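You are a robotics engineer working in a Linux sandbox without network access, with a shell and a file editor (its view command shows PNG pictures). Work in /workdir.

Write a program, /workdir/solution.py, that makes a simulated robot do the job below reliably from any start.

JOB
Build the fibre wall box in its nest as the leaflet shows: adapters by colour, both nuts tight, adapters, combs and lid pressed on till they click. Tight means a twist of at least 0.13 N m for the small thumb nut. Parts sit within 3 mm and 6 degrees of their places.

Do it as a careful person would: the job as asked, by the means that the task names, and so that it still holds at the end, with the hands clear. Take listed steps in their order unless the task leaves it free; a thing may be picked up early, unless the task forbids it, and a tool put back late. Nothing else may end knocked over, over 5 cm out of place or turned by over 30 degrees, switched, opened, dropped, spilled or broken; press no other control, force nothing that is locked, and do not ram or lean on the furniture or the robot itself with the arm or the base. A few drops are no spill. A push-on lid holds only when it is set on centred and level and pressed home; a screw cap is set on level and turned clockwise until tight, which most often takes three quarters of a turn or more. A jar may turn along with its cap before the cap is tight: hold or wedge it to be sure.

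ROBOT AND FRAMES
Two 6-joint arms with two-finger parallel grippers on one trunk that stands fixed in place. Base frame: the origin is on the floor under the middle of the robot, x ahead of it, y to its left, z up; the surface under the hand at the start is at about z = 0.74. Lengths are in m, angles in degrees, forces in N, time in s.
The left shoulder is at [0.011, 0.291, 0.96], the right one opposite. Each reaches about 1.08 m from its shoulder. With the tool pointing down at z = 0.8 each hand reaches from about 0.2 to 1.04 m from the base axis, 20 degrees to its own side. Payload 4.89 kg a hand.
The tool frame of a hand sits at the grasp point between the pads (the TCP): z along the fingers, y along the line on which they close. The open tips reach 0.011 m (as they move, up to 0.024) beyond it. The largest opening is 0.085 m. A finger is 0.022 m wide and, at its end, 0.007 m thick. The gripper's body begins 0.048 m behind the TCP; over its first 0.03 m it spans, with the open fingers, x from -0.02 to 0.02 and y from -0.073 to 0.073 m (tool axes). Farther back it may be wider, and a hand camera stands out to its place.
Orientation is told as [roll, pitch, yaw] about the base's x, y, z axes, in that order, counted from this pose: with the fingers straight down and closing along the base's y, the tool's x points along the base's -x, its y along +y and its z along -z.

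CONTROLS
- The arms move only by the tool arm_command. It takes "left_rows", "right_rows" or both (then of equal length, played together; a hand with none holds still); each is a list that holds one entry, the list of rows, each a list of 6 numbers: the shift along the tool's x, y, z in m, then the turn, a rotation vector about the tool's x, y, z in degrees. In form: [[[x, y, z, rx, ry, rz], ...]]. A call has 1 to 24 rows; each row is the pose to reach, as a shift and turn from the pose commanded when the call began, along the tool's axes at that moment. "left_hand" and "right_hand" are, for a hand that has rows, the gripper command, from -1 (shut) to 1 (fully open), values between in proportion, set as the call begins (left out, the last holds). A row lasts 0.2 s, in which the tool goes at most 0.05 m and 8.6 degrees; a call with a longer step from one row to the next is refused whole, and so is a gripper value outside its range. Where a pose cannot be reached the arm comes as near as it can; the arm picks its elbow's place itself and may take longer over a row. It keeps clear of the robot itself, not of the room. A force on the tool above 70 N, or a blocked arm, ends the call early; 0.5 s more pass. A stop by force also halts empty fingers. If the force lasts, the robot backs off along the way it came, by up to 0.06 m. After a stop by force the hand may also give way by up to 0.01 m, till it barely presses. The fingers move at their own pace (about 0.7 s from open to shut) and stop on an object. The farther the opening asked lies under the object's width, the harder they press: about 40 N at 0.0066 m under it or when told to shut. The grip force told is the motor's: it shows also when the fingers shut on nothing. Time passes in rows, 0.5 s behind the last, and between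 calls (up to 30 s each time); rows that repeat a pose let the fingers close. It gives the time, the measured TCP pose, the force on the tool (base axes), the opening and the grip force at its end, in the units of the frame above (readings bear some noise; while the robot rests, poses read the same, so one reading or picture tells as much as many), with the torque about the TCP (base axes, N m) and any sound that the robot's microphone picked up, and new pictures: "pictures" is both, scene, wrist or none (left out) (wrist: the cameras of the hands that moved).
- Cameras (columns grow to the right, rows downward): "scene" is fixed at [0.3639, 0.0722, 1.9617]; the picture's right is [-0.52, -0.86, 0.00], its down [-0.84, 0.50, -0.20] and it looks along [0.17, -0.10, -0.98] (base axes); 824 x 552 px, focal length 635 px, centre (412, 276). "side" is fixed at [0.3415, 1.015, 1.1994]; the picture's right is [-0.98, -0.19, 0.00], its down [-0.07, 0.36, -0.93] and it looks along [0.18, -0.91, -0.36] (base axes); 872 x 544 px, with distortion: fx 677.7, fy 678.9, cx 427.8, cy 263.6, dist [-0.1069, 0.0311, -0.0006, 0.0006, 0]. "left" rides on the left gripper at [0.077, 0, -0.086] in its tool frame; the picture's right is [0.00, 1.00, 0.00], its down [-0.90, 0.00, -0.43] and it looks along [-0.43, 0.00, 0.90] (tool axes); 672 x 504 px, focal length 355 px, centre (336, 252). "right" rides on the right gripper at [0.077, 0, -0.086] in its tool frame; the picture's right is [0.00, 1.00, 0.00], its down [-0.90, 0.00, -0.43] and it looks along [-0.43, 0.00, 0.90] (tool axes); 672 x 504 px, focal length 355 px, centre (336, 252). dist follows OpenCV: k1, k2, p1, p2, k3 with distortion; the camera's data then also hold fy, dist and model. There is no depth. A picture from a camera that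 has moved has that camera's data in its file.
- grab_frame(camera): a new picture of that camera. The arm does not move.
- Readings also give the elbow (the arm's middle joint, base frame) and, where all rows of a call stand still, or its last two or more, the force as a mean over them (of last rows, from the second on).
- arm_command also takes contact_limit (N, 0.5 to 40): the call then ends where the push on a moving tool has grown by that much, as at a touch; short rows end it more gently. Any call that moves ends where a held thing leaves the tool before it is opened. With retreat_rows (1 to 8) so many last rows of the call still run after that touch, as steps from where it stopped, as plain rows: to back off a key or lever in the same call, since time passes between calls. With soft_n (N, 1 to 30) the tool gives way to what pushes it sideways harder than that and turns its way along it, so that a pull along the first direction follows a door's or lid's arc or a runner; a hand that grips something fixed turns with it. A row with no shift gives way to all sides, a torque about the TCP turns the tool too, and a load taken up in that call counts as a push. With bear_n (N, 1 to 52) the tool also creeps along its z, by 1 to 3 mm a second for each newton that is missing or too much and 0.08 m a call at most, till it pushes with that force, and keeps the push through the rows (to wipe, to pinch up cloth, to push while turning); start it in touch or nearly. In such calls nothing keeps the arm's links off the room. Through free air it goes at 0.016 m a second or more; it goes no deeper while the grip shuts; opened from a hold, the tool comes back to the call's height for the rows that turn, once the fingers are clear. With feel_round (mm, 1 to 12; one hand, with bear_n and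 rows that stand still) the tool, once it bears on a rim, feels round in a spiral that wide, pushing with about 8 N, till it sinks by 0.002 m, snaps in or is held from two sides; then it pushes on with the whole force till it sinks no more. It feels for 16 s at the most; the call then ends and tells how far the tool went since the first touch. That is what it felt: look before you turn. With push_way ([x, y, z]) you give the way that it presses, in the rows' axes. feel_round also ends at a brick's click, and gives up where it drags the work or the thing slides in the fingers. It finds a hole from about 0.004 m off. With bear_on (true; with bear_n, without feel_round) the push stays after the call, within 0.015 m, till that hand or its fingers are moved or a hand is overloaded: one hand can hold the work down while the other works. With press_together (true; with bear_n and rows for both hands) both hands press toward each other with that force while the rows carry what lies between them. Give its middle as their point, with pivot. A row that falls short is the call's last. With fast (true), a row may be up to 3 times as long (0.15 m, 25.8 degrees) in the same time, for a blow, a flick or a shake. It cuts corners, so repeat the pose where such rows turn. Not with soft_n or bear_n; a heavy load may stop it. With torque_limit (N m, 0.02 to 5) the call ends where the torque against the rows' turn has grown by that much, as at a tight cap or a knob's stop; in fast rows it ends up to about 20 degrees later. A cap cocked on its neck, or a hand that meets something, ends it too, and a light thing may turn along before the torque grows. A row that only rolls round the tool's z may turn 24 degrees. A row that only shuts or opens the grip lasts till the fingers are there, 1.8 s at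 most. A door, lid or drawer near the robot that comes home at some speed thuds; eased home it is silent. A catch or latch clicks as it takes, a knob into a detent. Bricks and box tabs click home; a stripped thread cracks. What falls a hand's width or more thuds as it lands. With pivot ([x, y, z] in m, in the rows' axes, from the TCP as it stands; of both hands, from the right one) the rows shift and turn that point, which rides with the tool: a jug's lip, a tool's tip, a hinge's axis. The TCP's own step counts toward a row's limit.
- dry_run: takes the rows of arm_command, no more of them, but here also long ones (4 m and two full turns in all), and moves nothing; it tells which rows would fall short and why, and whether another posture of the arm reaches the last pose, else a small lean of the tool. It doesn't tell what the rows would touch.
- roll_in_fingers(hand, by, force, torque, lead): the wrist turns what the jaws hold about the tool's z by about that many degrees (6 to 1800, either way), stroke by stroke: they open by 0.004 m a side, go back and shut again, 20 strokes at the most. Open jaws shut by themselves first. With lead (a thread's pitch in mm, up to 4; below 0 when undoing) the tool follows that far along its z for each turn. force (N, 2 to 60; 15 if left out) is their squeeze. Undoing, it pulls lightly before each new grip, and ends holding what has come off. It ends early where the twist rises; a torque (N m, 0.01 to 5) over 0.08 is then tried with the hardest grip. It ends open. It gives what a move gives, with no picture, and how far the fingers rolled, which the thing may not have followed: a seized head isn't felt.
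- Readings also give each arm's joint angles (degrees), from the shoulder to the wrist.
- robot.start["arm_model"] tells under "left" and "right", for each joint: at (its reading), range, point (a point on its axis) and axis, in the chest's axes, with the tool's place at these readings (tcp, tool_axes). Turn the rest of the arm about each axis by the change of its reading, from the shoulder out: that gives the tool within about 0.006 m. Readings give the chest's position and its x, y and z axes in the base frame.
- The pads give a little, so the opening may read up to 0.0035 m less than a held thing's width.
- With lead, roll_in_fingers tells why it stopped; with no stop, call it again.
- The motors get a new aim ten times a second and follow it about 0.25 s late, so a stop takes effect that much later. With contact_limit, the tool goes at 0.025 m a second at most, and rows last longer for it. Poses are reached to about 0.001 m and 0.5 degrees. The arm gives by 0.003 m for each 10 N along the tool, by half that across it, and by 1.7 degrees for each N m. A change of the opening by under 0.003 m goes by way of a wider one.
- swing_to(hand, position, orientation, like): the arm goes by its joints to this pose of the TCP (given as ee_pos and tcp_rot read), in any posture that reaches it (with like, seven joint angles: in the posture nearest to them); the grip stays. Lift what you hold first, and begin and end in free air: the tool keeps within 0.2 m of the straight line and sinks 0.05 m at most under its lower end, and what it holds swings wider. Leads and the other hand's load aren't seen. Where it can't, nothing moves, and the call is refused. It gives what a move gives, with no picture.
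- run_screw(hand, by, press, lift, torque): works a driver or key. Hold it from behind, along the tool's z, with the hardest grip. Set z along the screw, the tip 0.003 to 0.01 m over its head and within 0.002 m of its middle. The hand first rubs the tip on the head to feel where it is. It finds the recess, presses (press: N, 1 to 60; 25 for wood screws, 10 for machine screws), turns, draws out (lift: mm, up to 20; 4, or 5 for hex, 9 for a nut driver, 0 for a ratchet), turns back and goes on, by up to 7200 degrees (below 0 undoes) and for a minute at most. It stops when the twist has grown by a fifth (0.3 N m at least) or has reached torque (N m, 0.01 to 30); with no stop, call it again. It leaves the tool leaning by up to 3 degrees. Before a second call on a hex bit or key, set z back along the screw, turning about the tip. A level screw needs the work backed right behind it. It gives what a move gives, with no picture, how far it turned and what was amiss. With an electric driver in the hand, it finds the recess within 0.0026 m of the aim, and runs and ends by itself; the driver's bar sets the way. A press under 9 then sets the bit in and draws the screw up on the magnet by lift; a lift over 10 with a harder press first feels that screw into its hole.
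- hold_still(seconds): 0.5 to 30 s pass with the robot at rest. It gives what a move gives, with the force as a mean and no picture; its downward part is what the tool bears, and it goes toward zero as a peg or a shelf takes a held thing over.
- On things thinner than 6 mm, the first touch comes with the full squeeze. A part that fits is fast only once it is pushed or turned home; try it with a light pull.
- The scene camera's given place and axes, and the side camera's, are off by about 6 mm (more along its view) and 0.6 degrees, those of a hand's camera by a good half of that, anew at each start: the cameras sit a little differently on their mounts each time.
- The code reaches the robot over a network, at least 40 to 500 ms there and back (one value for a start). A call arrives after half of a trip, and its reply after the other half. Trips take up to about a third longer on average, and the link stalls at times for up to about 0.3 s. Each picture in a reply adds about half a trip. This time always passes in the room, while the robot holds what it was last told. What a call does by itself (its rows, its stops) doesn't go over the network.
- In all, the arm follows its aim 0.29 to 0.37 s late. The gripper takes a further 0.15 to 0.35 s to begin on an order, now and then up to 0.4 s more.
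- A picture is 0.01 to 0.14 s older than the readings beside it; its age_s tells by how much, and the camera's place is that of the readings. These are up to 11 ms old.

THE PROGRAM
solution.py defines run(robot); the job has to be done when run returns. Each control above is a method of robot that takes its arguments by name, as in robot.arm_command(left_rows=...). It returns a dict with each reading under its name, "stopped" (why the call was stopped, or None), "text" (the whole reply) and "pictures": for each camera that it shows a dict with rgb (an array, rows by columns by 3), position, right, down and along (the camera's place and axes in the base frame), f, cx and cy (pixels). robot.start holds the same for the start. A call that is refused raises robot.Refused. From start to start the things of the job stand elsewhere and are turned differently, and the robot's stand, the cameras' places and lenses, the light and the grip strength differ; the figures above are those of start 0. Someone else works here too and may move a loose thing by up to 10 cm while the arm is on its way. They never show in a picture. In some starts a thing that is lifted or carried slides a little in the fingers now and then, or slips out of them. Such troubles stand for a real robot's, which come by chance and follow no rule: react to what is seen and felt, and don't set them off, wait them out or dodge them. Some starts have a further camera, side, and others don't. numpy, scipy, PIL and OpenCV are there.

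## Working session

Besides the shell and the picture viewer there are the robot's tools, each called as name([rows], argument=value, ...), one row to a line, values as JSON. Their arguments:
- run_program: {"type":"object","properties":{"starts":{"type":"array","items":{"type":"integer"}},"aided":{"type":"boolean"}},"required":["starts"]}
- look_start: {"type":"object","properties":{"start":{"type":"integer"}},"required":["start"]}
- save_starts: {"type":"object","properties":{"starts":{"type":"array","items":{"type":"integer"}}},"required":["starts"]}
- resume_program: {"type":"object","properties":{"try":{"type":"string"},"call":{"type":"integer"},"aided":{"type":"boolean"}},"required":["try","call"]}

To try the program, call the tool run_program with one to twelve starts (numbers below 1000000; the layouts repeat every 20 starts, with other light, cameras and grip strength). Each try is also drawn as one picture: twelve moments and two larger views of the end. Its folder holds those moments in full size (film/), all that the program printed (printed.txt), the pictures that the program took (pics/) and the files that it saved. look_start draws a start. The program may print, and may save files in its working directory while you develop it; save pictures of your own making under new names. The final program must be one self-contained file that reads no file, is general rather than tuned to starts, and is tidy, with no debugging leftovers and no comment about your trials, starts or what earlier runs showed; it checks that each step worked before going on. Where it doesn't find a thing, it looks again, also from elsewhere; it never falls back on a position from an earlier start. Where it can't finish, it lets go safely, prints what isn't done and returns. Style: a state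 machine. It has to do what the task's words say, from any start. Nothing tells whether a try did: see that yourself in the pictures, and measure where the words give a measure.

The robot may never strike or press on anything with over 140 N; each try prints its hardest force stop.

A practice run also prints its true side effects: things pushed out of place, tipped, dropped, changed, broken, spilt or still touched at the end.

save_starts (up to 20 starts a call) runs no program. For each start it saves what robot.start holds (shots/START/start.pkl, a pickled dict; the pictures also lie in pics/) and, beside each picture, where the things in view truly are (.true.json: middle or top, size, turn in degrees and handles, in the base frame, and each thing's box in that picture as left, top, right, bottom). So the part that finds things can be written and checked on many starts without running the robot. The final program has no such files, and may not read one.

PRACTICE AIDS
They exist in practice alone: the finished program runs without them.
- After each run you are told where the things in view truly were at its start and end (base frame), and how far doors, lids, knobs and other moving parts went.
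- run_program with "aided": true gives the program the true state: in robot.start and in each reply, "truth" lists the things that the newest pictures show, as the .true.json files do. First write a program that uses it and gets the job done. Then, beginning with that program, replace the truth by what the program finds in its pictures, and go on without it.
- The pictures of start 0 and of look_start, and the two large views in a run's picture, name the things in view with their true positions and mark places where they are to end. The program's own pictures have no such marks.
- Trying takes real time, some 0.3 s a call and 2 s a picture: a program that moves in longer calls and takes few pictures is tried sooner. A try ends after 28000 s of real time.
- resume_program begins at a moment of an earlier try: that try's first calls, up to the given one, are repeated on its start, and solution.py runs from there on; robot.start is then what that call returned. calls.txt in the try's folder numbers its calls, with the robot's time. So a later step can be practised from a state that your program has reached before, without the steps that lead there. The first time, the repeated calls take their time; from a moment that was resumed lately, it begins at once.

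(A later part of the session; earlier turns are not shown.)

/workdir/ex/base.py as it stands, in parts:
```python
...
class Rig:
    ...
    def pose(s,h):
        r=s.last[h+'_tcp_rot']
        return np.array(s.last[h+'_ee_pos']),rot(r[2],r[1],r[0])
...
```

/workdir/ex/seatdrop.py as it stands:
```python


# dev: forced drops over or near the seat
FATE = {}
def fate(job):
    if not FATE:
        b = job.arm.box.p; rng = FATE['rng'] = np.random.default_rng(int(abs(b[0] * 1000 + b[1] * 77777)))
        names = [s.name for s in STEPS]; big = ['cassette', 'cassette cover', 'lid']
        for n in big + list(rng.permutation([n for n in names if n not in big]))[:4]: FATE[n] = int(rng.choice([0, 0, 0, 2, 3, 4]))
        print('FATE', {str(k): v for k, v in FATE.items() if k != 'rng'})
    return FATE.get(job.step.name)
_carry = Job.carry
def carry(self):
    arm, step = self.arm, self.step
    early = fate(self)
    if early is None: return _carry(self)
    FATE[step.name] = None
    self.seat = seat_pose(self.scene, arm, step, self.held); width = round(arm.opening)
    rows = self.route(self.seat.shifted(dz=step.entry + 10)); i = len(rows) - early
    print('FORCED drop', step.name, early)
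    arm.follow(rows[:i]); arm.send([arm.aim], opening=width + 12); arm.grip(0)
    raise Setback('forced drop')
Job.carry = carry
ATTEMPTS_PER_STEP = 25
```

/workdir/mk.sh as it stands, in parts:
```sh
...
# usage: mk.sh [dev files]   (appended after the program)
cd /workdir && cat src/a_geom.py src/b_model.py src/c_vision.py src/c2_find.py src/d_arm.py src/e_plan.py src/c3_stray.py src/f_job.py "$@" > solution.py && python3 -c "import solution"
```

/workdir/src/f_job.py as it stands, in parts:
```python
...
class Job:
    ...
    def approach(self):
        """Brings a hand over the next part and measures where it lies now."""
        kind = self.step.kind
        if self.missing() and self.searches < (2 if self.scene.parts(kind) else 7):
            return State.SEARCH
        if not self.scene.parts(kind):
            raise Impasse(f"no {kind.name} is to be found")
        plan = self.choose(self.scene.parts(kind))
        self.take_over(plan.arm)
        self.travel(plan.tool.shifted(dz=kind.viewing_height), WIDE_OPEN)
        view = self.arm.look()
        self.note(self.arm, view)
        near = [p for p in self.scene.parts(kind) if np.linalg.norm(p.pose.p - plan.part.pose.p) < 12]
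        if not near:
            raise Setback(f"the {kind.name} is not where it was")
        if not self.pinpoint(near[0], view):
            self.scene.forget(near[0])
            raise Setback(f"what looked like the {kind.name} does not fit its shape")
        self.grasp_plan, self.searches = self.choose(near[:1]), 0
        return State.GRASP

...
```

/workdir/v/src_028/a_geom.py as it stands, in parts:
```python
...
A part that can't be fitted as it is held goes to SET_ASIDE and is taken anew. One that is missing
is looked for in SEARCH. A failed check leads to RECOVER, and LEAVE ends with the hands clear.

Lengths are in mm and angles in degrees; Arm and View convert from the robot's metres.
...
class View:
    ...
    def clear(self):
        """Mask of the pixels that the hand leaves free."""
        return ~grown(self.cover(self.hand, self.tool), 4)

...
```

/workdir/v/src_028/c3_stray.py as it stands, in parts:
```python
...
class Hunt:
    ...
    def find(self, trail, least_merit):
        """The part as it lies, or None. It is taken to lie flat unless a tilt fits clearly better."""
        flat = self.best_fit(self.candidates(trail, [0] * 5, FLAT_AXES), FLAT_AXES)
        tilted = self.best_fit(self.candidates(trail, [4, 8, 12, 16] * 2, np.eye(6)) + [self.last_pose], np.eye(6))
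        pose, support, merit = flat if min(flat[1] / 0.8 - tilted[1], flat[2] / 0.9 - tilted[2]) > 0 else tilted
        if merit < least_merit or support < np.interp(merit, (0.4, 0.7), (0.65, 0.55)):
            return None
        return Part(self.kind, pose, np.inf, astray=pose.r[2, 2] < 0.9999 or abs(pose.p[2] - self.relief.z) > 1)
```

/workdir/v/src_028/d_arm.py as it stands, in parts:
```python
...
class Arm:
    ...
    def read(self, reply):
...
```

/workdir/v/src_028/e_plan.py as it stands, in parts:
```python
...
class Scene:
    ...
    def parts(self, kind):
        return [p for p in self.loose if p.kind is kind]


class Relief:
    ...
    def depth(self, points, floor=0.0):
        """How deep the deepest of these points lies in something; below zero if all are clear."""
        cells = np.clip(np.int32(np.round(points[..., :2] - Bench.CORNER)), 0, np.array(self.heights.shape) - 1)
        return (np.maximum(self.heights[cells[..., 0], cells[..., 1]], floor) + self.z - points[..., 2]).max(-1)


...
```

```bash
cd /workdir && python3 - <<'EOF'
import re
def sub(f,a,b):
    s=open(f).read(); assert s.count(a)==1,(f,a,s.count(a)); open(f,'w').write(s.replace(a,b))
sub('src/c3_stray.py','''        """The part as it lies, or None. It is taken to lie flat unless a tilt fits clearly better."""
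''','''        """The part as it lies, or None. It is taken to lie flat unless a tilt fits clearly better.

        Among things of its own colour it earns little merit, so there a close fit makes up for that.
        """
''')
sub('src/c3_stray.py','''        if merit < least_merit or support''','''        if self.relief.depth(pose([self.kind.middle])) < -2:
            least_merit -= 0.6 * max(support - 0.6, 0)
        if merit < least_merit or support''')
sub('src/f_job.py','(2 if self.scene.parts(kind) else 7)','(3 if self.scene.parts(kind) else 7)')
sub('src/a_geom.py','''is looked for in SEARCH. A failed check leads to RECOVER, and LEAVE ends with the hands clear.
''','''is looked for in SEARCH. A failed check leads to RECOVER. If a part slipped out over the box, INSPECT
looks into its guides, and RESUME goes on with it from there. LEAVE ends with the hands clear.
''')
EOF
./mk.sh src/z_dev.py ex/seatdrop.py
```

```text
(no output)
```

run_program(starts=[400,403,419,402,405,411,413,417], aided=true)

```text
start 400: the program ran to its end; ended at 1379 s after 534 calls; force stops 0; side effects: none; picture: runs/030_start400/film.png
truly, at the start (base frame, m): cable grommet middle [0.388, -0.058, 0.747], turned 78.0 degrees; cable grommet middle [0.535, -0.247, 0.747], turned -106.0 degrees; fibre spool middle [0.472, -0.027, 0.747], turned 103.0 degrees; fibre spool middle [0.534, -0.411, 0.747], turned 31.0 degrees; splitter module middle [0.725, -0.373, 0.746], turned 86.0 degrees; cable clamp bar middle [0.451, 0.081, 0.744], turned 140.0 degrees; white splice cassette middle [0.878, -0.335, 0.744], turned -95.0 degrees; cassette cover middle [0.796, -0.051, 0.744], turned -104.0 degrees; blue adapter middle [0.68, -0.187, 0.745], turned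 -114.0 degrees; blue adapter middle [0.538, -0.173, 0.745], turned 112.0 degrees; green adapter middle [0.531, -0.324, 0.745], turned 179.0 degrees; green adapter middle [0.618, -0.121, 0.745], turned -59.0 degrees; small thumb nut middle [0.644, 0.393, 0.746], turned -126.0 degrees; small thumb nut middle [0.418, 0.411, 0.746], turned 50.0 degrees; splice comb middle [0.443, -0.185, 0.745], turned -41.0 degrees; splice comb middle [0.602, -0.362, 0.745], turned -165.0 degrees
truly, at the end (base frame, m): cable grommet middle [0.564, 0.087, 0.757], turned 90.0 degrees; cable grommet middle [0.564, 0.121, 0.757], turned -90.0 degrees; fibre spool middle [0.683, 0.117, 0.757], turned 102.0 degrees; fibre spool middle [0.683, -0.027, 0.757], turned 121.0 degrees; splitter module middle [0.683, 0.045, 0.756], turned -90.0 degrees; cable clamp bar middle [0.598, 0.104, 0.76], turned 90.0 degrees; white splice cassette middle [0.683, 0.045, 0.769], turned -90.0 degrees; cassette cover middle [0.684, 0.045, 0.778], turned -90.0 degrees; blue adapter middle [0.597, 0.033, 0.761], turned -90.0 degrees; blue adapter middle [0.597, 0.009, 0.761], turned 90.0 degrees; green adapter middle [0.597, -0.015, 0.761], turned -90.0 degrees; green adapter middle [0.597, -0.039, 0.761], turned -90.0 degrees; small thumb nut middle [0.597, 0.075, 0.77], turned -149.0 degrees; small thumb nut middle [0.597, 0.133, 0.77], turned -31.0 degrees; splice comb middle [0.683, 0.073, 0.774], turned -90.0 degrees; splice comb middle [0.683, 0.017, 0.774], turned -90.0 degrees
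The box is built.

start 403: the program ran to its end; ended at 1718 s after 694 calls; force stops 0; side effects: none; picture: runs/030_start403/film.png
truly, at the start (base frame, m): cable grommet middle [0.538, 0.129, 0.747], turned -50.0 degrees; cable grommet middle [0.797, -0.456, 0.747], turned 33.0 degrees; fibre spool middle [0.876, -0.375, 0.747], turned 122.0 degrees; fibre spool middle [0.599, 0.133, 0.747], turned -24.0 degrees; splitter module middle [0.549, -0.41, 0.746], turned 77.0 degrees; cable clamp bar middle [0.692, 0.258, 0.744], turned -109.0 degrees; white splice cassette middle [0.939, -0.28, 0.744], turned -174.0 degrees; cassette cover middle [0.904, 0.006, 0.744], turned 108.0 degrees; blue adapter middle [0.786, -0.202, 0.745], turned -157.0 degrees; blue adapter middle [0.723, -0.248, 0.745], turned -107.0 degrees; green adapter middle [0.627, -0.316, 0.745], turned -118.0 degrees; green adapter middle [0.612, -0.122, 0.745], turned 65.0 degrees; small thumb nut middle [0.517, 0.224, 0.746], turned 177.0 degrees; small thumb nut middle [0.468, 0.283, 0.746], turned 103.0 degrees; splice comb middle [0.47, -0.118, 0.745], turned 142.0 degrees; splice comb middle [0.651, -0.367, 0.745], turned 123.0 degrees
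truly, at the end (base frame, m): cable grommet middle [0.663, 0.087, 0.757], turned -90.0 degrees; cable grommet middle [0.664, 0.121, 0.757], turned 91.0 degrees; fibre spool middle [0.783, -0.027, 0.757], turned -148.0 degrees; fibre spool middle [0.783, 0.117, 0.757], turned -67.0 degrees; splitter module middle [0.783, 0.045, 0.756], turned 90.0 degrees; cable clamp bar middle [0.698, 0.104, 0.76], turned 89.0 degrees; white splice cassette middle [0.783, 0.045, 0.769], turned -90.0 degrees; cassette cover middle [0.783, 0.045, 0.778], turned -90.0 degrees; blue adapter middle [0.697, 0.033, 0.761], turned -90.0 degrees; blue adapter middle [0.697, 0.009, 0.761], turned -90.0 degrees; green adapter middle [0.697, -0.039, 0.761], turned -90.0 degrees; green adapter middle [0.697, -0.015, 0.761], turned 90.0 degrees; small thumb nut middle [0.697, 0.075, 0.77], turned -108.0 degrees; small thumb nut middle [0.697, 0.133, 0.77], turned 84.0 degrees; splice comb middle [0.783, 0.073, 0.774], turned 90.0 degrees; splice comb middle [0.783, 0.017, 0.774], turned 90.0 degrees
The box is built.

start 419: the program ran to its end; ended at 1704 s after 693 calls; force stops 0; side effects: none; picture: runs/030_start419/film.png
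truly, at the start (base frame, m): cable grommet middle [0.701, -0.335, 0.747], turned 0.0 degrees; cable grommet middle [0.873, -0.148, 0.747], turned -76.0 degrees; fibre spool middle [0.812, -0.157, 0.747], turned 91.0 degrees; fibre spool middle [0.55, -0.17, 0.747], turned 83.0 degrees; splitter module middle [0.833, -0.392, 0.746], turned -87.0 degrees; cable clamp bar middle [0.651, 0.183, 0.744], turned 178.0 degrees; white splice cassette middle [0.983, -0.289, 0.744], turned -178.0 degrees; cassette cover middle [0.904, -0.003, 0.744], turned -92.0 degrees; blue adapter middle [0.738, -0.127, 0.745], turned -51.0 degrees; blue adapter middle [0.764, -0.231, 0.745], turned 129.0 degrees; green adapter middle [0.645, -0.404, 0.745], turned 153.0 degrees; green adapter middle [0.668, -0.197, 0.745], turned 77.0 degrees; small thumb nut middle [0.577, 0.14, 0.746], turned -48.0 degrees; small thumb nut middle [0.583, 0.255, 0.746], turned -123.0 degrees; splice comb middle [0.548, -0.236, 0.745], turned 152.0 degrees; splice comb middle [0.592, -0.291, 0.745], turned -159.0 degrees
truly, at the end (base frame, m): cable grommet middle [0.664, 0.087, 0.757], turned 90.0 degrees; cable grommet middle [0.664, 0.121, 0.757], turned -90.0 degrees; fibre spool middle [0.784, -0.027, 0.757], turned 91.0 degrees; fibre spool middle [0.783, 0.117, 0.757], turned 83.0 degrees; splitter module middle [0.783, 0.045, 0.756], turned 90.0 degrees; cable clamp bar middle [0.697, 0.104, 0.76], turned -89.0 degrees; white splice cassette middle [0.783, 0.044, 0.769], turned -90.0 degrees; cassette cover middle [0.783, 0.045, 0.778], turned -90.0 degrees; blue adapter middle [0.697, 0.033, 0.761], turned -89.0 degrees; blue adapter middle [0.697, 0.009, 0.761], turned -90.0 degrees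; green adapter middle [0.697, -0.039, 0.761], turned -89.0 degrees; green adapter middle [0.697, -0.015, 0.761], turned 91.0 degrees; small thumb nut middle [0.697, 0.075, 0.77], turned -154.0 degrees; small thumb nut middle [0.697, 0.133, 0.77], turned -161.0 degrees; splice comb middle [0.783, 0.072, 0.774], turned 90.0 degrees; splice comb middle [0.783, 0.016, 0.774], turned -89.0 degrees
The box is built.

start 402: the program ran to its end; ended at 1700 s after 728 calls; force stops 0; side effects: none; picture: runs/030_start402/film.png
truly, at the start (base frame, m): cable grommet middle [0.631, 0.106, 0.747], turned 109.0 degrees; cable grommet middle [0.925, -0.466, 0.747], turned 19.0 degrees; fibre spool middle [0.805, -0.353, 0.747], turned 1.0 degrees; fibre spool middle [0.701, -0.152, 0.747], turned -77.0 degrees; splitter module middle [0.799, -0.473, 0.746], turned -20.0 degrees; cable clamp bar middle [0.686, 0.268, 0.744], turned -136.0 degrees; white splice cassette middle [1.049, -0.29, 0.744], turned 161.0 degrees; cassette cover middle [0.954, 0.014, 0.744], turned -102.0 degrees; blue adapter middle [0.92, -0.122, 0.745], turned 41.0 degrees; blue adapter middle [0.814, -0.285, 0.745], turned 131.0 degrees; green adapter middle [0.634, -0.209, 0.745], turned 118.0 degrees; green adapter middle [0.865, -0.175, 0.745], turned -96.0 degrees; small thumb nut middle [0.668, 0.377, 0.746], turned -108.0 degrees; small thumb nut middle [0.581, 0.341, 0.746], turned -130.0 degrees; splice comb middle [0.525, -0.148, 0.745], turned 143.0 degrees; splice comb middle [0.522, -0.251, 0.745], turned -109.0 degrees
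truly, at the end (base frame, m): cable grommet middle [0.713, 0.087, 0.757], turned -90.0 degrees; cable grommet middle [0.713, 0.121, 0.757], turned 90.0 degrees; fibre spool middle [0.833, -0.027, 0.757], turned 92.0 degrees; fibre spool middle [0.832, 0.117, 0.757], turned -166.0 degrees; splitter module middle [0.833, 0.045, 0.756], turned 90.0 degrees; cable clamp bar middle [0.747, 0.103, 0.76], turned 91.0 degrees; white splice cassette middle [0.832, 0.045, 0.769], turned -90.0 degrees; cassette cover middle [0.832, 0.045, 0.778], turned 90.0 degrees; blue adapter middle [0.747, 0.009, 0.761], turned 90.0 degrees; blue adapter middle [0.747, 0.033, 0.761], turned 90.0 degrees; green adapter middle [0.747, -0.039, 0.761], turned 90.0 degrees; green adapter middle [0.747, -0.015, 0.761], turned -90.0 degrees; small thumb nut middle [0.747, 0.133, 0.77], turned -126.0 degrees; small thumb nut middle [0.747, 0.075, 0.77], turned -146.0 degrees; splice comb middle [0.832, 0.073, 0.774], turned 90.0 degrees; splice comb middle [0.832, 0.017, 0.774], turned -90.0 degrees
The box is built.

start 405: the program ran to its end; ended at 1542 s after 656 calls; force stops 0; side effects: none; picture: runs/030_start405/film.png
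truly, at the start (base frame, m): cable grommet middle [0.737, -0.174, 0.747], turned -38.0 degrees; cable grommet middle [0.965, -0.444, 0.747], turned -43.0 degrees; fibre spool middle [0.779, -0.42, 0.747], turned 138.0 degrees; fibre spool middle [0.938, -0.083, 0.747], turned -164.0 degrees; splitter module middle [0.676, -0.425, 0.746], turned -62.0 degrees; cable clamp bar middle [0.675, 0.39, 0.744], turned 112.0 degrees; white splice cassette middle [0.936, -0.303, 0.744], turned 49.0 degrees; cassette cover middle [0.96, 0.049, 0.744], turned -66.0 degrees; blue adapter middle [0.807, -0.188, 0.745], turned -145.0 degrees; blue adapter middle [0.748, -0.298, 0.745], turned -83.0 degrees; green adapter middle [0.63, -0.29, 0.745], turned -175.0 degrees; green adapter middle [0.866, -0.163, 0.745], turned -58.0 degrees; small thumb nut middle [0.508, 0.215, 0.746], turned 134.0 degrees; small thumb nut middle [0.658, 0.249, 0.746], turned 121.0 degrees; splice comb middle [0.651, -0.236, 0.745], turned -151.0 degrees; splice comb middle [0.617, -0.36, 0.745], turned 3.0 degrees
truly, at the end (base frame, m): cable grommet middle [0.714, 0.037, 0.757], turned 90.0 degrees; cable grommet middle [0.714, 0.071, 0.757], turned 90.0 degrees; fibre spool middle [0.832, 0.067, 0.757], turned 46.0 degrees; fibre spool middle [0.832, -0.077, 0.757], turned -75.0 degrees; splitter module middle [0.833, -0.006, 0.756], turned 90.0 degrees; cable clamp bar middle [0.747, 0.053, 0.76], turned 91.0 degrees; white splice cassette middle [0.833, -0.005, 0.769], turned 90.0 degrees; cassette cover middle [0.832, -0.006, 0.778], turned 90.0 degrees; blue adapter middle [0.747, -0.017, 0.761], turned -90.0 degrees; blue adapter middle [0.747, -0.041, 0.761], turned -90.0 degrees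; green adapter middle [0.747, -0.065, 0.761], turned -90.0 degrees; green adapter middle [0.747, -0.089, 0.761], turned -91.0 degrees; small thumb nut middle [0.747, 0.025, 0.77], turned -147.0 degrees; small thumb nut middle [0.747, 0.083, 0.77], turned 104.0 degrees; splice comb middle [0.833, -0.033, 0.774], turned -89.0 degrees; splice comb middle [0.833, 0.023, 0.774], turned -90.0 degrees
The box is built.

start 411: the program ran to its end; ended at 1507 s after 666 calls; force stops 0; side effects: none; picture: runs/030_start411/film.png
truly, at the start (base frame, m): cable grommet middle [0.826, -0.25, 0.747], turned 112.0 degrees; cable grommet middle [0.944, -0.304, 0.747], turned -139.0 degrees; fibre spool middle [0.649, -0.206, 0.747], turned -89.0 degrees; fibre spool middle [0.551, -0.436, 0.747], turned 40.0 degrees; splitter module middle [0.802, -0.341, 0.746], turned 109.0 degrees; cable clamp bar middle [0.492, 0.272, 0.744], turned 119.0 degrees; white splice cassette middle [0.932, -0.396, 0.744], turned 17.0 degrees; cassette cover middle [0.884, -0.188, 0.744], turned -91.0 degrees; blue adapter middle [0.758, -0.226, 0.745], turned -62.0 degrees; blue adapter middle [0.729, -0.331, 0.745], turned -128.0 degrees; green adapter middle [0.592, -0.353, 0.745], turned -117.0 degrees; green adapter middle [0.642, -0.295, 0.745], turned -81.0 degrees; small thumb nut middle [0.507, 0.154, 0.746], turned 166.0 degrees; small thumb nut middle [0.714, 0.397, 0.746], turned 139.0 degrees; splice comb middle [0.534, -0.291, 0.745], turned 23.0 degrees; splice comb middle [0.631, -0.429, 0.745], turned -168.0 degrees
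truly, at the end (base frame, m): cable grommet middle [0.664, -0.012, 0.757], turned -90.0 degrees; cable grommet middle [0.664, 0.021, 0.757], turned 90.0 degrees; fibre spool middle [0.783, 0.017, 0.757], turned -88.0 degrees; fibre spool middle [0.783, -0.127, 0.757], turned 139.0 degrees; splitter module middle [0.783, -0.055, 0.756], turned -90.0 degrees; cable clamp bar middle [0.698, 0.005, 0.76], turned 91.0 degrees; white splice cassette middle [0.784, -0.055, 0.77], turned 90.0 degrees; cassette cover middle [0.81, -0.063, 0.779], turned -90.0 degrees; blue adapter middle [0.697, -0.091, 0.761], turned -88.0 degrees; blue adapter middle [0.697, -0.067, 0.761], turned -90.0 degrees; green adapter middle [0.697, -0.115, 0.761], turned -90.0 degrees; green adapter middle [0.697, -0.139, 0.761], turned -90.0 degrees; small thumb nut middle [0.697, 0.033, 0.77], turned -117.0 degrees; small thumb nut middle [0.697, -0.025, 0.77], turned 124.0 degrees; splice comb middle [0.784, -0.027, 0.774], turned -90.0 degrees; splice comb middle [0.784, -0.083, 0.774], turned -90.0 degrees
Can't go on: too many attempts at one step
Not done: cassette cover, lid

start 413: the program ran to its end; ended at 1835 s after 725 calls; force stops 0; side effects: none; picture: runs/030_start413/film.png
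truly, at the start (base frame, m): cable grommet middle [0.651, -0.29, 0.747], turned 168.0 degrees; cable grommet middle [0.616, -0.321, 0.747], turned 179.0 degrees; fibre spool middle [0.996, -0.275, 0.747], turned -117.0 degrees; fibre spool middle [0.661, -0.14, 0.747], turned 8.0 degrees; splitter module middle [0.767, -0.41, 0.746], turned -156.0 degrees; cable clamp bar middle [0.536, 0.107, 0.744], turned 119.0 degrees; white splice cassette middle [0.869, -0.344, 0.744], turned 92.0 degrees; cassette cover middle [0.899, 0.039, 0.744], turned 95.0 degrees; blue adapter middle [0.819, -0.171, 0.745], turned 150.0 degrees; blue adapter middle [0.769, -0.235, 0.745], turned -106.0 degrees; green adapter middle [0.782, -0.323, 0.745], turned -29.0 degrees; green adapter middle [0.696, -0.197, 0.745], turned -102.0 degrees; small thumb nut middle [0.658, 0.211, 0.746], turned 44.0 degrees; small thumb nut middle [0.647, 0.29, 0.746], turned 172.0 degrees; splice comb middle [0.605, -0.251, 0.745], turned 173.0 degrees; splice comb middle [0.545, -0.251, 0.745], turned 154.0 degrees
truly, at the end (base frame, m): cable grommet middle [0.663, 0.121, 0.757], turned 91.0 degrees; cable grommet middle [0.663, 0.087, 0.757], turned -89.0 degrees; fibre spool middle [0.783, -0.027, 0.757], turned -27.0 degrees; fibre spool middle [0.783, 0.118, 0.757], turned 15.0 degrees; splitter module middle [0.783, 0.046, 0.756], turned -90.0 degrees; cable clamp bar middle [0.696, 0.105, 0.76], turned 90.0 degrees; white splice cassette middle [0.783, 0.046, 0.769], turned -90.0 degrees; cassette cover middle [0.782, 0.046, 0.778], turned -90.0 degrees; blue adapter middle [0.697, 0.009, 0.761], turned -90.0 degrees; blue adapter middle [0.697, 0.033, 0.761], turned -90.0 degrees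; green adapter middle [0.697, -0.039, 0.761], turned 91.0 degrees; green adapter middle [0.697, -0.015, 0.761], turned -90.0 degrees; small thumb nut middle [0.697, 0.133, 0.77], turned 4.0 degrees; small thumb nut middle [0.697, 0.075, 0.77], turned 154.0 degrees; splice comb middle [0.783, 0.018, 0.774], turned 90.0 degrees; splice comb middle [0.783, 0.074, 0.774], turned 90.0 degrees
The box is built.

start 417: the program ran to its end; ended at 1491 s after 631 calls; force stops 0; side effects: none; picture: runs/030_start417/film.png
truly, at the start (base frame, m): cable grommet middle [0.61, -0.103, 0.747], turned -9.0 degrees; cable grommet middle [0.669, -0.102, 0.747], turned 34.0 degrees; fibre spool middle [0.555, 0.09, 0.747], turned 175.0 degrees; fibre spool middle [0.892, -0.216, 0.747], turned 87.0 degrees; splitter module middle [0.624, -0.308, 0.746], turned 17.0 degrees; cable clamp bar middle [0.676, 0.472, 0.744], turned 0.0 degrees; white splice cassette middle [0.865, -0.404, 0.744], turned -91.0 degrees; cassette cover middle [0.898, -0.024, 0.744], turned -87.0 degrees; blue adapter middle [0.759, -0.153, 0.745], turned -102.0 degrees; blue adapter middle [0.802, -0.199, 0.745], turned -114.0 degrees; green adapter middle [0.812, -0.263, 0.745], turned 21.0 degrees; green adapter middle [0.77, -0.11, 0.745], turned -77.0 degrees; small thumb nut middle [0.723, 0.207, 0.746], turned 12.0 degrees; small thumb nut middle [0.633, 0.272, 0.746], turned -58.0 degrees; splice comb middle [0.534, -0.15, 0.745], turned -134.0 degrees; splice comb middle [0.664, -0.413, 0.745], turned 2.0 degrees
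truly, at the end (base frame, m): cable grommet middle [0.664, 0.088, 0.757], turned -90.0 degrees; cable grommet middle [0.665, 0.121, 0.757], turned 90.0 degrees; fibre spool middle [0.783, 0.118, 0.757], turned 175.0 degrees; fibre spool middle [0.784, -0.027, 0.757], turned 87.0 degrees; splitter module middle [0.783, 0.045, 0.756], turned -90.0 degrees; cable clamp bar middle [0.698, 0.105, 0.76], turned -90.0 degrees; white splice cassette middle [0.783, 0.046, 0.769], turned -90.0 degrees; cassette cover middle [0.783, 0.046, 0.778], turned -90.0 degrees; blue adapter middle [0.698, 0.009, 0.761], turned -90.0 degrees; blue adapter middle [0.698, 0.033, 0.761], turned -89.0 degrees; green adapter middle [0.698, -0.015, 0.761], turned 91.0 degrees; green adapter middle [0.698, -0.039, 0.761], turned -89.0 degrees; small thumb nut middle [0.698, 0.075, 0.77], turned 88.0 degrees; small thumb nut middle [0.697, 0.134, 0.77], turned -78.0 degrees; splice comb middle [0.783, 0.074, 0.774], turned 91.0 degrees; splice comb middle [0.784, 0.018, 0.774], turned 91.0 degrees
The box is built.
```

```bash
cd /workdir; python3 an.py 030 | cut -c1-900; grep -E "^FORCED|fit inspect|^HUNT|^Setback|hunt fit|plan " runs/030_start411/dev.txt | sed -n '/FORCED drop cassette cover/,$p' | cut -c1-190 | head -70
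```

```text
== runs/030_start400 t 1378 grip 34 built snaps 7 check max 1.3 0.8 min s 0.66
   [195s drop blue adapter 1 0] Setback in CARRY: forced drop | [285s drop green adapter 1 3] Setback in CARRY: stopped in row 16 (right hand): the held thing left the tool; the commanded pose is now the measured one | S:green adapter 1 | A:thumb nut 2 | [607s drop thumb nut 2 2] Setback in CARRY: forced drop | S:thumb nut 2 | A:thumb nut 2 | [685s thumb nut 2] Setback in SET_ASIDE: stopped in row 12 (left hand): the held thing left the tool; the commanded pose is now the measured one | S:thumb nut 2 | A:thumb nut 2 | S:thumb nut 2 | A:thumb nut 2 | S:thumb nut 2 | A:spool 2 | [1096s drop spool 2 0] Setback in CARRY: forced drop | [1150s drop cassette 0] Setback in CARRY: forced drop | [1264s drop cassette cover 0] Setback in CARRY: forced drop | [1324s drop lid 0] Setback in CARRY: forced drop
== runs/030_start402 t 1700 grip 26 built snaps 7 check max 1.6 1.2 min s 0.68
   [93s grommet 1] Setback in APPROACH: the grommet is not where it was | [111s drop grommet 1 2] Setback in CARRY: forced drop | S:grommet 1 | [177s grommet 1] Setback in GRASP: the hand met something on its way down | S:grommet 1 | A:grommet 1 | S:grommet 1 | A:grommet 2 | A:blue adapter 2 | [460s drop green adapter 2 0] Setback in CARRY: forced drop | [520s drop clamp bar 4] Setback in CARRY: forced drop | S:clamp bar | A:clamp bar | S:clamp bar | A:splitter | A:cassette | [1060s drop cassette 4] Setback in CARRY: forced drop | S:cassette | A:cassette | S:cassette | [1235s drop comb 2 2] Setback in CARRY: forced drop | S:comb 2 | A:comb 2 | S:comb 2 | A:cassette cover | [1422s drop cassette cover 4] Setback in CARRY: forced drop | S:cassette cover | A:cassette cover | S:cassette cover | [1568s drop lid 3] Setback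 in CARRY: forced drop | S:lid | A:lid | S:lid
== runs/030_start403 t 1718 grip 20 built snaps 7 check max 1.8 0.5 min s 0.66
   A:grommet 2 | [221s drop blue adapter 2 4] Setback in CARRY: forced drop | S:blue adapter 2 | [340s drop green adapter 2 3] Setback in CARRY: forced drop | S:green adapter 2 | A:green adapter 2 | [700s thumb nut 2]    #311 t737 tighten 0.18 False None 360.0 None [696.7 133.  791.2] | A:splitter | [855s drop spool 1 2] Setback in CARRY: forced drop | S:spool 1 | A:spool 1 | S:spool 1 | [1056s drop cassette 4] Setback in CARRY: forced drop | S:cassette | A:cassette | S:cassette | [1228s drop comb 2 2] Setback in CARRY: forced drop | S:comb 2 | A:comb 2 | S:comb 2 | A:cassette cover | [1425s drop cassette cover 2] Setback in CARRY: forced drop | S:cassette cover | A:cassette cover | S:cassette cover | [1560s lid] Setback in APPROACH: the lid is not where it was | [1583s drop lid 2] Setback in CARRY: forced drop | S:lid | A:lid | S:lid
== runs/030_start405 t 1542 grip 25 built snaps 7 check max 1.1 0.7 min s 0.54
   [110s drop grommet 1 3] Setback in CARRY: forced drop | S:grommet 1 | A:grommet 1 | S:grommet 1 | A:grommet 2 | [455s drop thumb nut 1 0] Setback in CARRY: forced drop | A:spool 1 | A:spool 2 | [892s drop cassette 0] Setback in CARRY: forced drop | [939s drop comb 1 4] Setback in CARRY: forced drop | S:comb 1 | A:comb 1 | S:comb 1 | [1091s drop comb 2 0] Setback in CARRY: forced drop | A:cassette cover | [1175s drop cassette cover 4] Setback in CARRY: forced drop | S:cassette cover | A:cassette cover | S:cassette cover | [1310s cassette cover] Setback in CARRY: the part has slid in the fingers | A:cassette cover | S:cassette cover | [1411s drop lid 4] Setback in CARRY: forced drop | S:lid | A:lid | S:lid
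== runs/030_start411 t 1507 grip 26 FAILED snaps 6 check max 1.3 1.6 min s 0.79
   [148s drop grommet 2 3] Setback in CARRY: forced drop | S:grommet 2 | A:grommet 2 | S:grommet 2 | [322s drop blue adapter 2 0] Setback in CARRY: forced drop | [456s drop thumb nut 1 0] Setback in CARRY: forced drop | S:thumb nut 1 | A:thumb nut 1 | S:thumb nut 1 | [875s drop spool 2 0] Setback in CARRY: forced drop | [923s drop cassette 4] Setback in CARRY: forced drop | S:cassette | A:cassette | S:cassette | A:cassette cover | [1152s drop cassette cover 0] Setback in CARRY: stopped in row 19 (right hand): the held thing left the tool; the commanded pose is now the measured one | S:cassette cover | S:cassette cover | S:cassette cover | S:cassette cover | S:cassette cover | [1319s cassette cover] Setback in GRASP: the hand met something on its way down | S:cassette cover | [1355s cassette cover] Setback in GRASP: the hand met something on its way down | S:cassette cover | [1393s casset
== runs/030_start413 t 1835 grip 38 built snaps 7 check max 1.3 0.9 min s 0.68
   [102s grommet 1] Setback in APPROACH: the grommet is not where it was | [154s drop grommet 2 4] Setback in CARRY: forced drop | S:grommet 2 | [518s drop thumb nut 2 0] Setback in CARRY: forced drop | S:thumb nut 2 | [590s thumb nut 2] Setback in GRASP: the fingers closed to 0 mm, not on the thumb nut | S:thumb nut 2 | A:thumb nut 2 | S:thumb nut 2 | A:thumb nut 2 | S:thumb nut 2 | A:thumb nut 2 | S:thumb nut 2 | A:splitter | [1016s drop spool 1 3] Setback in CARRY: forced drop | S:spool 1 | A:spool 1 | S:spool 1 | A:spool 2 | [1226s drop cassette 2] Setback in CARRY: forced drop | S:cassette | A:cassette | S:cassette | [1400s drop comb 1 4] Setback in CARRY: forced drop | S:comb 1 | A:comb 1 | S:comb 1 | A:cassette cover | [1629s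 drop cassette cover 2] Setback in CARRY: forced drop | S:cassette cover | A:cassette cover | S:cassette cover | [1788s drop lid 0] Setback in CARRY: forced d
== runs/030_start417 t 1491 grip 45 built snaps 7 check max 1.4 1.0 min s 0.65
   A:grommet 2 | [244s drop green adapter 1 0] Setback in CARRY: forced drop | [297s drop green adapter 2 0] Setback in CARRY: forced drop | [505s drop thumb nut 2 4] Setback in CARRY: forced drop | S:thumb nut 2 | [691s drop splitter 4] Setback in CARRY: forced drop | S:splitter | A:splitter | S:splitter | A:cassette | [945s drop cassette 4] Setback in CARRY: forced drop | S:cassette | A:cassette | S:cassette | A:comb 2 | A:cassette cover | [1199s drop cassette cover 4] Setback in CARRY: forced drop | S:cassette cover | A:cassette cover | S:cassette cover | [1353s drop lid 2] Setback in CARRY: forced drop | S:lid | A:lid | S:lid
== runs/030_start419 t 1703 grip 28 built snaps 7 check max 1.7 1.1 min s 0.64
   [147s drop grommet 2 4] Setback in CARRY: forced drop | S:grommet 2 | A:grommet 2 | S:grommet 2 | [327s drop blue adapter 2 3] Setback in CARRY: forced drop | S:blue adapter 2 | [422s blue adapter 2] Setback in PRESS: blue adapter 2 does not click and may be upside down | S:blue adapter 2 | A:blue adapter 2 | S:blue adapter 2 | A:blue adapter 2 | S:blue adapter 2 | A:green adapter 2 | A:clamp bar | [866s thumb nut 2] Setback in APPROACH: the thumb nut is not where it was | [887s drop thumb nut 2 0] Setback in CARRY: forced drop | A:splitter | A:cassette | [1212s drop cassette 4] Setback in CARRY: forced drop | S:cassette | A:cassette | S:cassette | [1370s drop comb 1 2] Setback in CARRY: forced drop | A:comb 1 | [1374s comb 1] Setback in SET_ASIDE: stopped in row 7 (right hand): the held thing left the tool; the commanded pose is now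 the measured one | S:comb 1 | A:comb 1 | S:comb 1 |
FORCED drop cassette cover 0
Setback in CARRY: stopped in row 19 (right hand): the held thing left the tool; the commanded pose is now the measured one
     fit inspect cassette cover d[1.2 0.1 2.7] tilt3.7 a3.7 s0.49 views 4 clicked False
     hunt fit [791.9 -73.1 783.3] up 1.00 yaw 89 s0.33 m0.01
     hunt fit [805.7 -62.5 778.6] up 0.60 yaw 93 s0.66 m0.20
HUNT cassette cover None [ 826.3 -254.1  761.2  786.2  -56.3  800.7]
     hunt fit [774.4 -53.9 779.3] up 1.00 yaw 88 s0.38 m-0.02
     hunt fit [796.6 -60.  794.1] up 0.64 yaw -111 s0.45 m0.04
HUNT cassette cover None [ 746.9 -204.8  740.   747.7   95.2  740. ]
     hunt fit [809.4 -78.4 783.3] up 1.00 yaw -90 s0.39 m0.05
     hunt fit [807.3 -62.2 778.3] up 0.65 yaw 93 s0.83 m0.17
HUNT cassette cover (np.True_, 50) [ 826.3 -254.1  761.2  786.2  -56.3  800.7]
  plan right [804.2 -61.7 775.5] 92.6 65.2 False astray grip [-4.2 37.5  4.3] 0 90 lay 22 w 8.6 8.6 22.6 tool tilt 47
Setback in GRASP: the hand met something on its way down
     hunt fit [814.3 -62.8 779.3] up 1.00 yaw -88 s0.26 m0.04
     hunt fit [808.  -62.5 778.4] up 0.65 yaw 94 s0.86 m0.22
HUNT cassette cover (np.True_, 50) [804.2 -61.7 775.5 804.2 -61.7 775.5]
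  plan right [805.5 -61.8 775.6] 94.0 66.5 False astray grip [12.5 37.1  4.3] 0 90 lay 15 w 8.6 8.6 17.6 tool tilt 44
Setback in GRASP: the hand met something on its way down
     hunt fit [813.7 -63.2 783.3] up 1.00 yaw -89 s0.30 m0.03
     hunt fit [807.8 -62.7 778.4] up 0.64 yaw -86 s0.85 m0.26
HUNT cassette cover (np.True_, 50) [805.5 -61.8 775.6 805.5 -61.8 775.6]
  plan right [804.8 -62.3 775.7] -86.1 66.5 False astray grip [-62.  -35.1   4.3] 151 90 lay 0 w 8.6 8.6 22.6 tool tilt 40
Setback in GRASP: the hand met something on its way down
     hunt fit [815.8 -62.8 779.3] up 1.00 yaw -88 s0.29 m0.03
     hunt fit [808.  -62.5 778.3] up 0.65 yaw -86 s0.86 m0.27
HUNT cassette cover (np.True_, 50) [804.8 -62.3 775.7 804.8 -62.3 775.7]
  plan right [805.3 -62.2 775.5] -86.0 66.6 False astray grip [ -4.2 -37.5   4.3] 151 90 lay 22 w 8.6 8.6 17.6 tool tilt 43
Setback in GRASP: the hand met something on its way down
     hunt fit [814.4 -62.8 779.3] up 1.00 yaw -88 s0.30 m0.05
     hunt fit [808.  -62.5 778.4] up 0.65 yaw -86 s0.87 m0.26
HUNT cassette cover (np.True_, 50) [805.3 -62.2 775.5 805.3 -62.2 775.5]
  plan right [805.1 -61.6 775.6] -86.1 67.3 False astray grip [ 46.5 -35.1   4.3] 151 90 lay 0 w 8.6 8.6 22.6 tool tilt 41
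Setback in GRASP: the hand met something on its way down
     hunt fit [814.7 -63.2 783.3] up 1.00 yaw -88 s0.27 m0.03
     hunt fit [808.7 -62.7 778.8] up 0.60 yaw -86 s0.84 m0.26
HUNT cassette cover (np.True_, 53) [805.1 -61.6 775.6 805.1 -61.6 775.6]
  plan right [805.3 -61.7 776.2] -85.7 65.7 False astray grip [-46.5 -35.1   4.3] 151 90 lay 0 w 8.6 8.6 17.6 tool tilt 37
Setback in GRASP: the hand met something on its way down
```

```bash
cd /workdir && cat sheet.py; ls runs/030_start411/pics | tail -5; grep -n -A14 "^GRASP cassette cover" runs/030_start411/dev.txt | sed -n '/astray/,$p' | head -5; awk '/astray grip \[-4.2 37.5/{f=1} f' runs/030_start411/dev.txt | head -24 | cut -c1-200
```

```text
import sys,glob,os
from PIL import Image,ImageDraw
P=sorted(p for p in glob.glob(f'runs/{sys.argv[1]}/pics/*.png') if not os.path.basename(p).startswith('000'))
a,b=int(sys.argv[2]),int(sys.argv[3]); n=int(sys.argv[4]) if len(sys.argv)>4 else 10; w=1920//n; h=w*3//4
P=P[a:b]; W=Image.new('RGB',(n*w,((len(P)+n-1)//n)*h))
for i,p in enumerate(P):
    W.paste(Image.open(p).convert('RGB').resize((w,h),Image.LANCZOS),(i%n*w,i//n*h)); ImageDraw.Draw(W).text((i%n*w+3,i//n*h+2),f'{a+i} '+os.path.basename(p)[:-4],fill='yellow')
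W.save('v/a.png'); print(len(P))
721_right.png
723_right.json
723_right.png
725_right.json
725_right.png
  plan right [804.2 -61.7 775.5] 92.6 65.2 False astray grip [-4.2 37.5  4.3] 0 90 lay 22 w 8.6 8.6 22.6 tool tilt 47
GRASP cassette cover
   #586 t1316 r n3 p[783.  -67.9 856.9] d[-0.1 -0.7  0.4] a0.3 F[ 1.2  0.9 -0.6] T0.00 w23.4 g0 22.600000000000012  
   #587 t1319 r n13 p[783.2 -66.6 828.8] d[ 0.1  0.6 15.3] a0.4 F[ 0.5  0.9 -0.3] T0.00 w23.4 g0   stopped in row 10 (right hand): the force on the tool changed by as much as was asked; the
Setback in GRASP: the hand met something on its way down
RECOVER cassette cover
   #588 t1320 r n1 p[783.2 -66.6 828.8] d[0.1 0.6 0. ] a0.4 F[ 0.1 -0.1  0.3] T0.00 w33.3 g0 32.400000000000006  
   #589 t1321 r n2 p[783.2 -66.6 858.2] d[ 0.1  0.6 -0.6] a0.3 F[0.  0.9 0.3] T-0.02 w33.3 g0   
APPROACH cassette cover
SEARCH cassette cover
   #590 t1324 r n10 p[803.8 -61.1 880.2] d[-0.4  0.6  0.2] a0.4 F[0.  0.2 0.5] T0.00 w84.9 g0 85.2  
   #591 t1325 r n1 p[804.  -61.2 880.2] d[ 0.2 -0.1  0. ] a0.0 F[-0.2  0.3 -0.1] T0.03 w84.9 g0   
   #592 t1331 r n24 p[804.6 -61.8 880.4] d[ 0.4 -0.2  0.4] a0.4 F[ 0.8  0.6 -0.2] T-0.03 w84.9 g0 85.2  
   #593 t1332 r n4 p[803.8 -62.  880.2] d[-0.4 -0.3  0.2] a0.3 F[ 0.4 -1.   0.3] T0.05 w84.9 g0 85.2  
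   #594 t1333 r n1 p[803.8 -62.1 880.2] d[ 0.  -0.1  0. ] a0.1 F[-0.3  0.2 -0.1] T-0.01 w84.9 g0   
   #595 t1335 r n7 p[804.3 -61.5 880.5] d[0.1 0.2 0.5] a0.3 F[ 0.  -0.3 -0.1] T0.03 w84.9 g0 85.2  
   #596 t1336 r n1 p[804.3 -61.5 880.4] d[ 0.   0.  -0.1] a0.0 F[0.2 0.3 0.1] T0.03 w84.9 g0   
   #597 t1342 r n21 p[805.  -61.9 879.9] d[ 0.8 -0.2 -0.1] a0.2 F[-0.6 -0.5  0.2] T-0.02 w84.9 g0 85.2  
   #598 t1342 r n1 p[804.9 -61.9 879.8] d[-0.1  0.  -0.1] a0.0 F[-0.  -0.1  0.3] T-0.01 w84.9 g0   
     hunt fit [814.3 -62.8 779.3] up 1.00 yaw -88 s0.26 m0.04
     hunt fit [808.  -62.5 778.4] up 0.65 yaw 94 s0.86 m0.22
HUNT cassette cover (np.True_, 50) [804.2 -61.7 775.5 804.2 -61.7 775.5]
APPROACH cassette cover
   #599 t1350 r n10 p[783.2 -51.9 892.8] d[-0.8 -0.3  0.4] a0.3 F[ 0.3  0.6 -0.2] T0.03 w84.9 g0 85.2  
```

```bash
cd /workdir && python3 - <<'EOF'
from PIL import Image
import glob,os
P=sorted(p for p in glob.glob('runs/030_start411/pics/*.png'))
P=P[-10:]
W=Image.new('RGB',(672*3,504*2))
for i,p in enumerate(P[-6:]): W.paste(Image.open(p).convert('RGB'),(i%3*672,i//3*504))
W.save('v/a.png')
EOF
```

```text
(no output)
```

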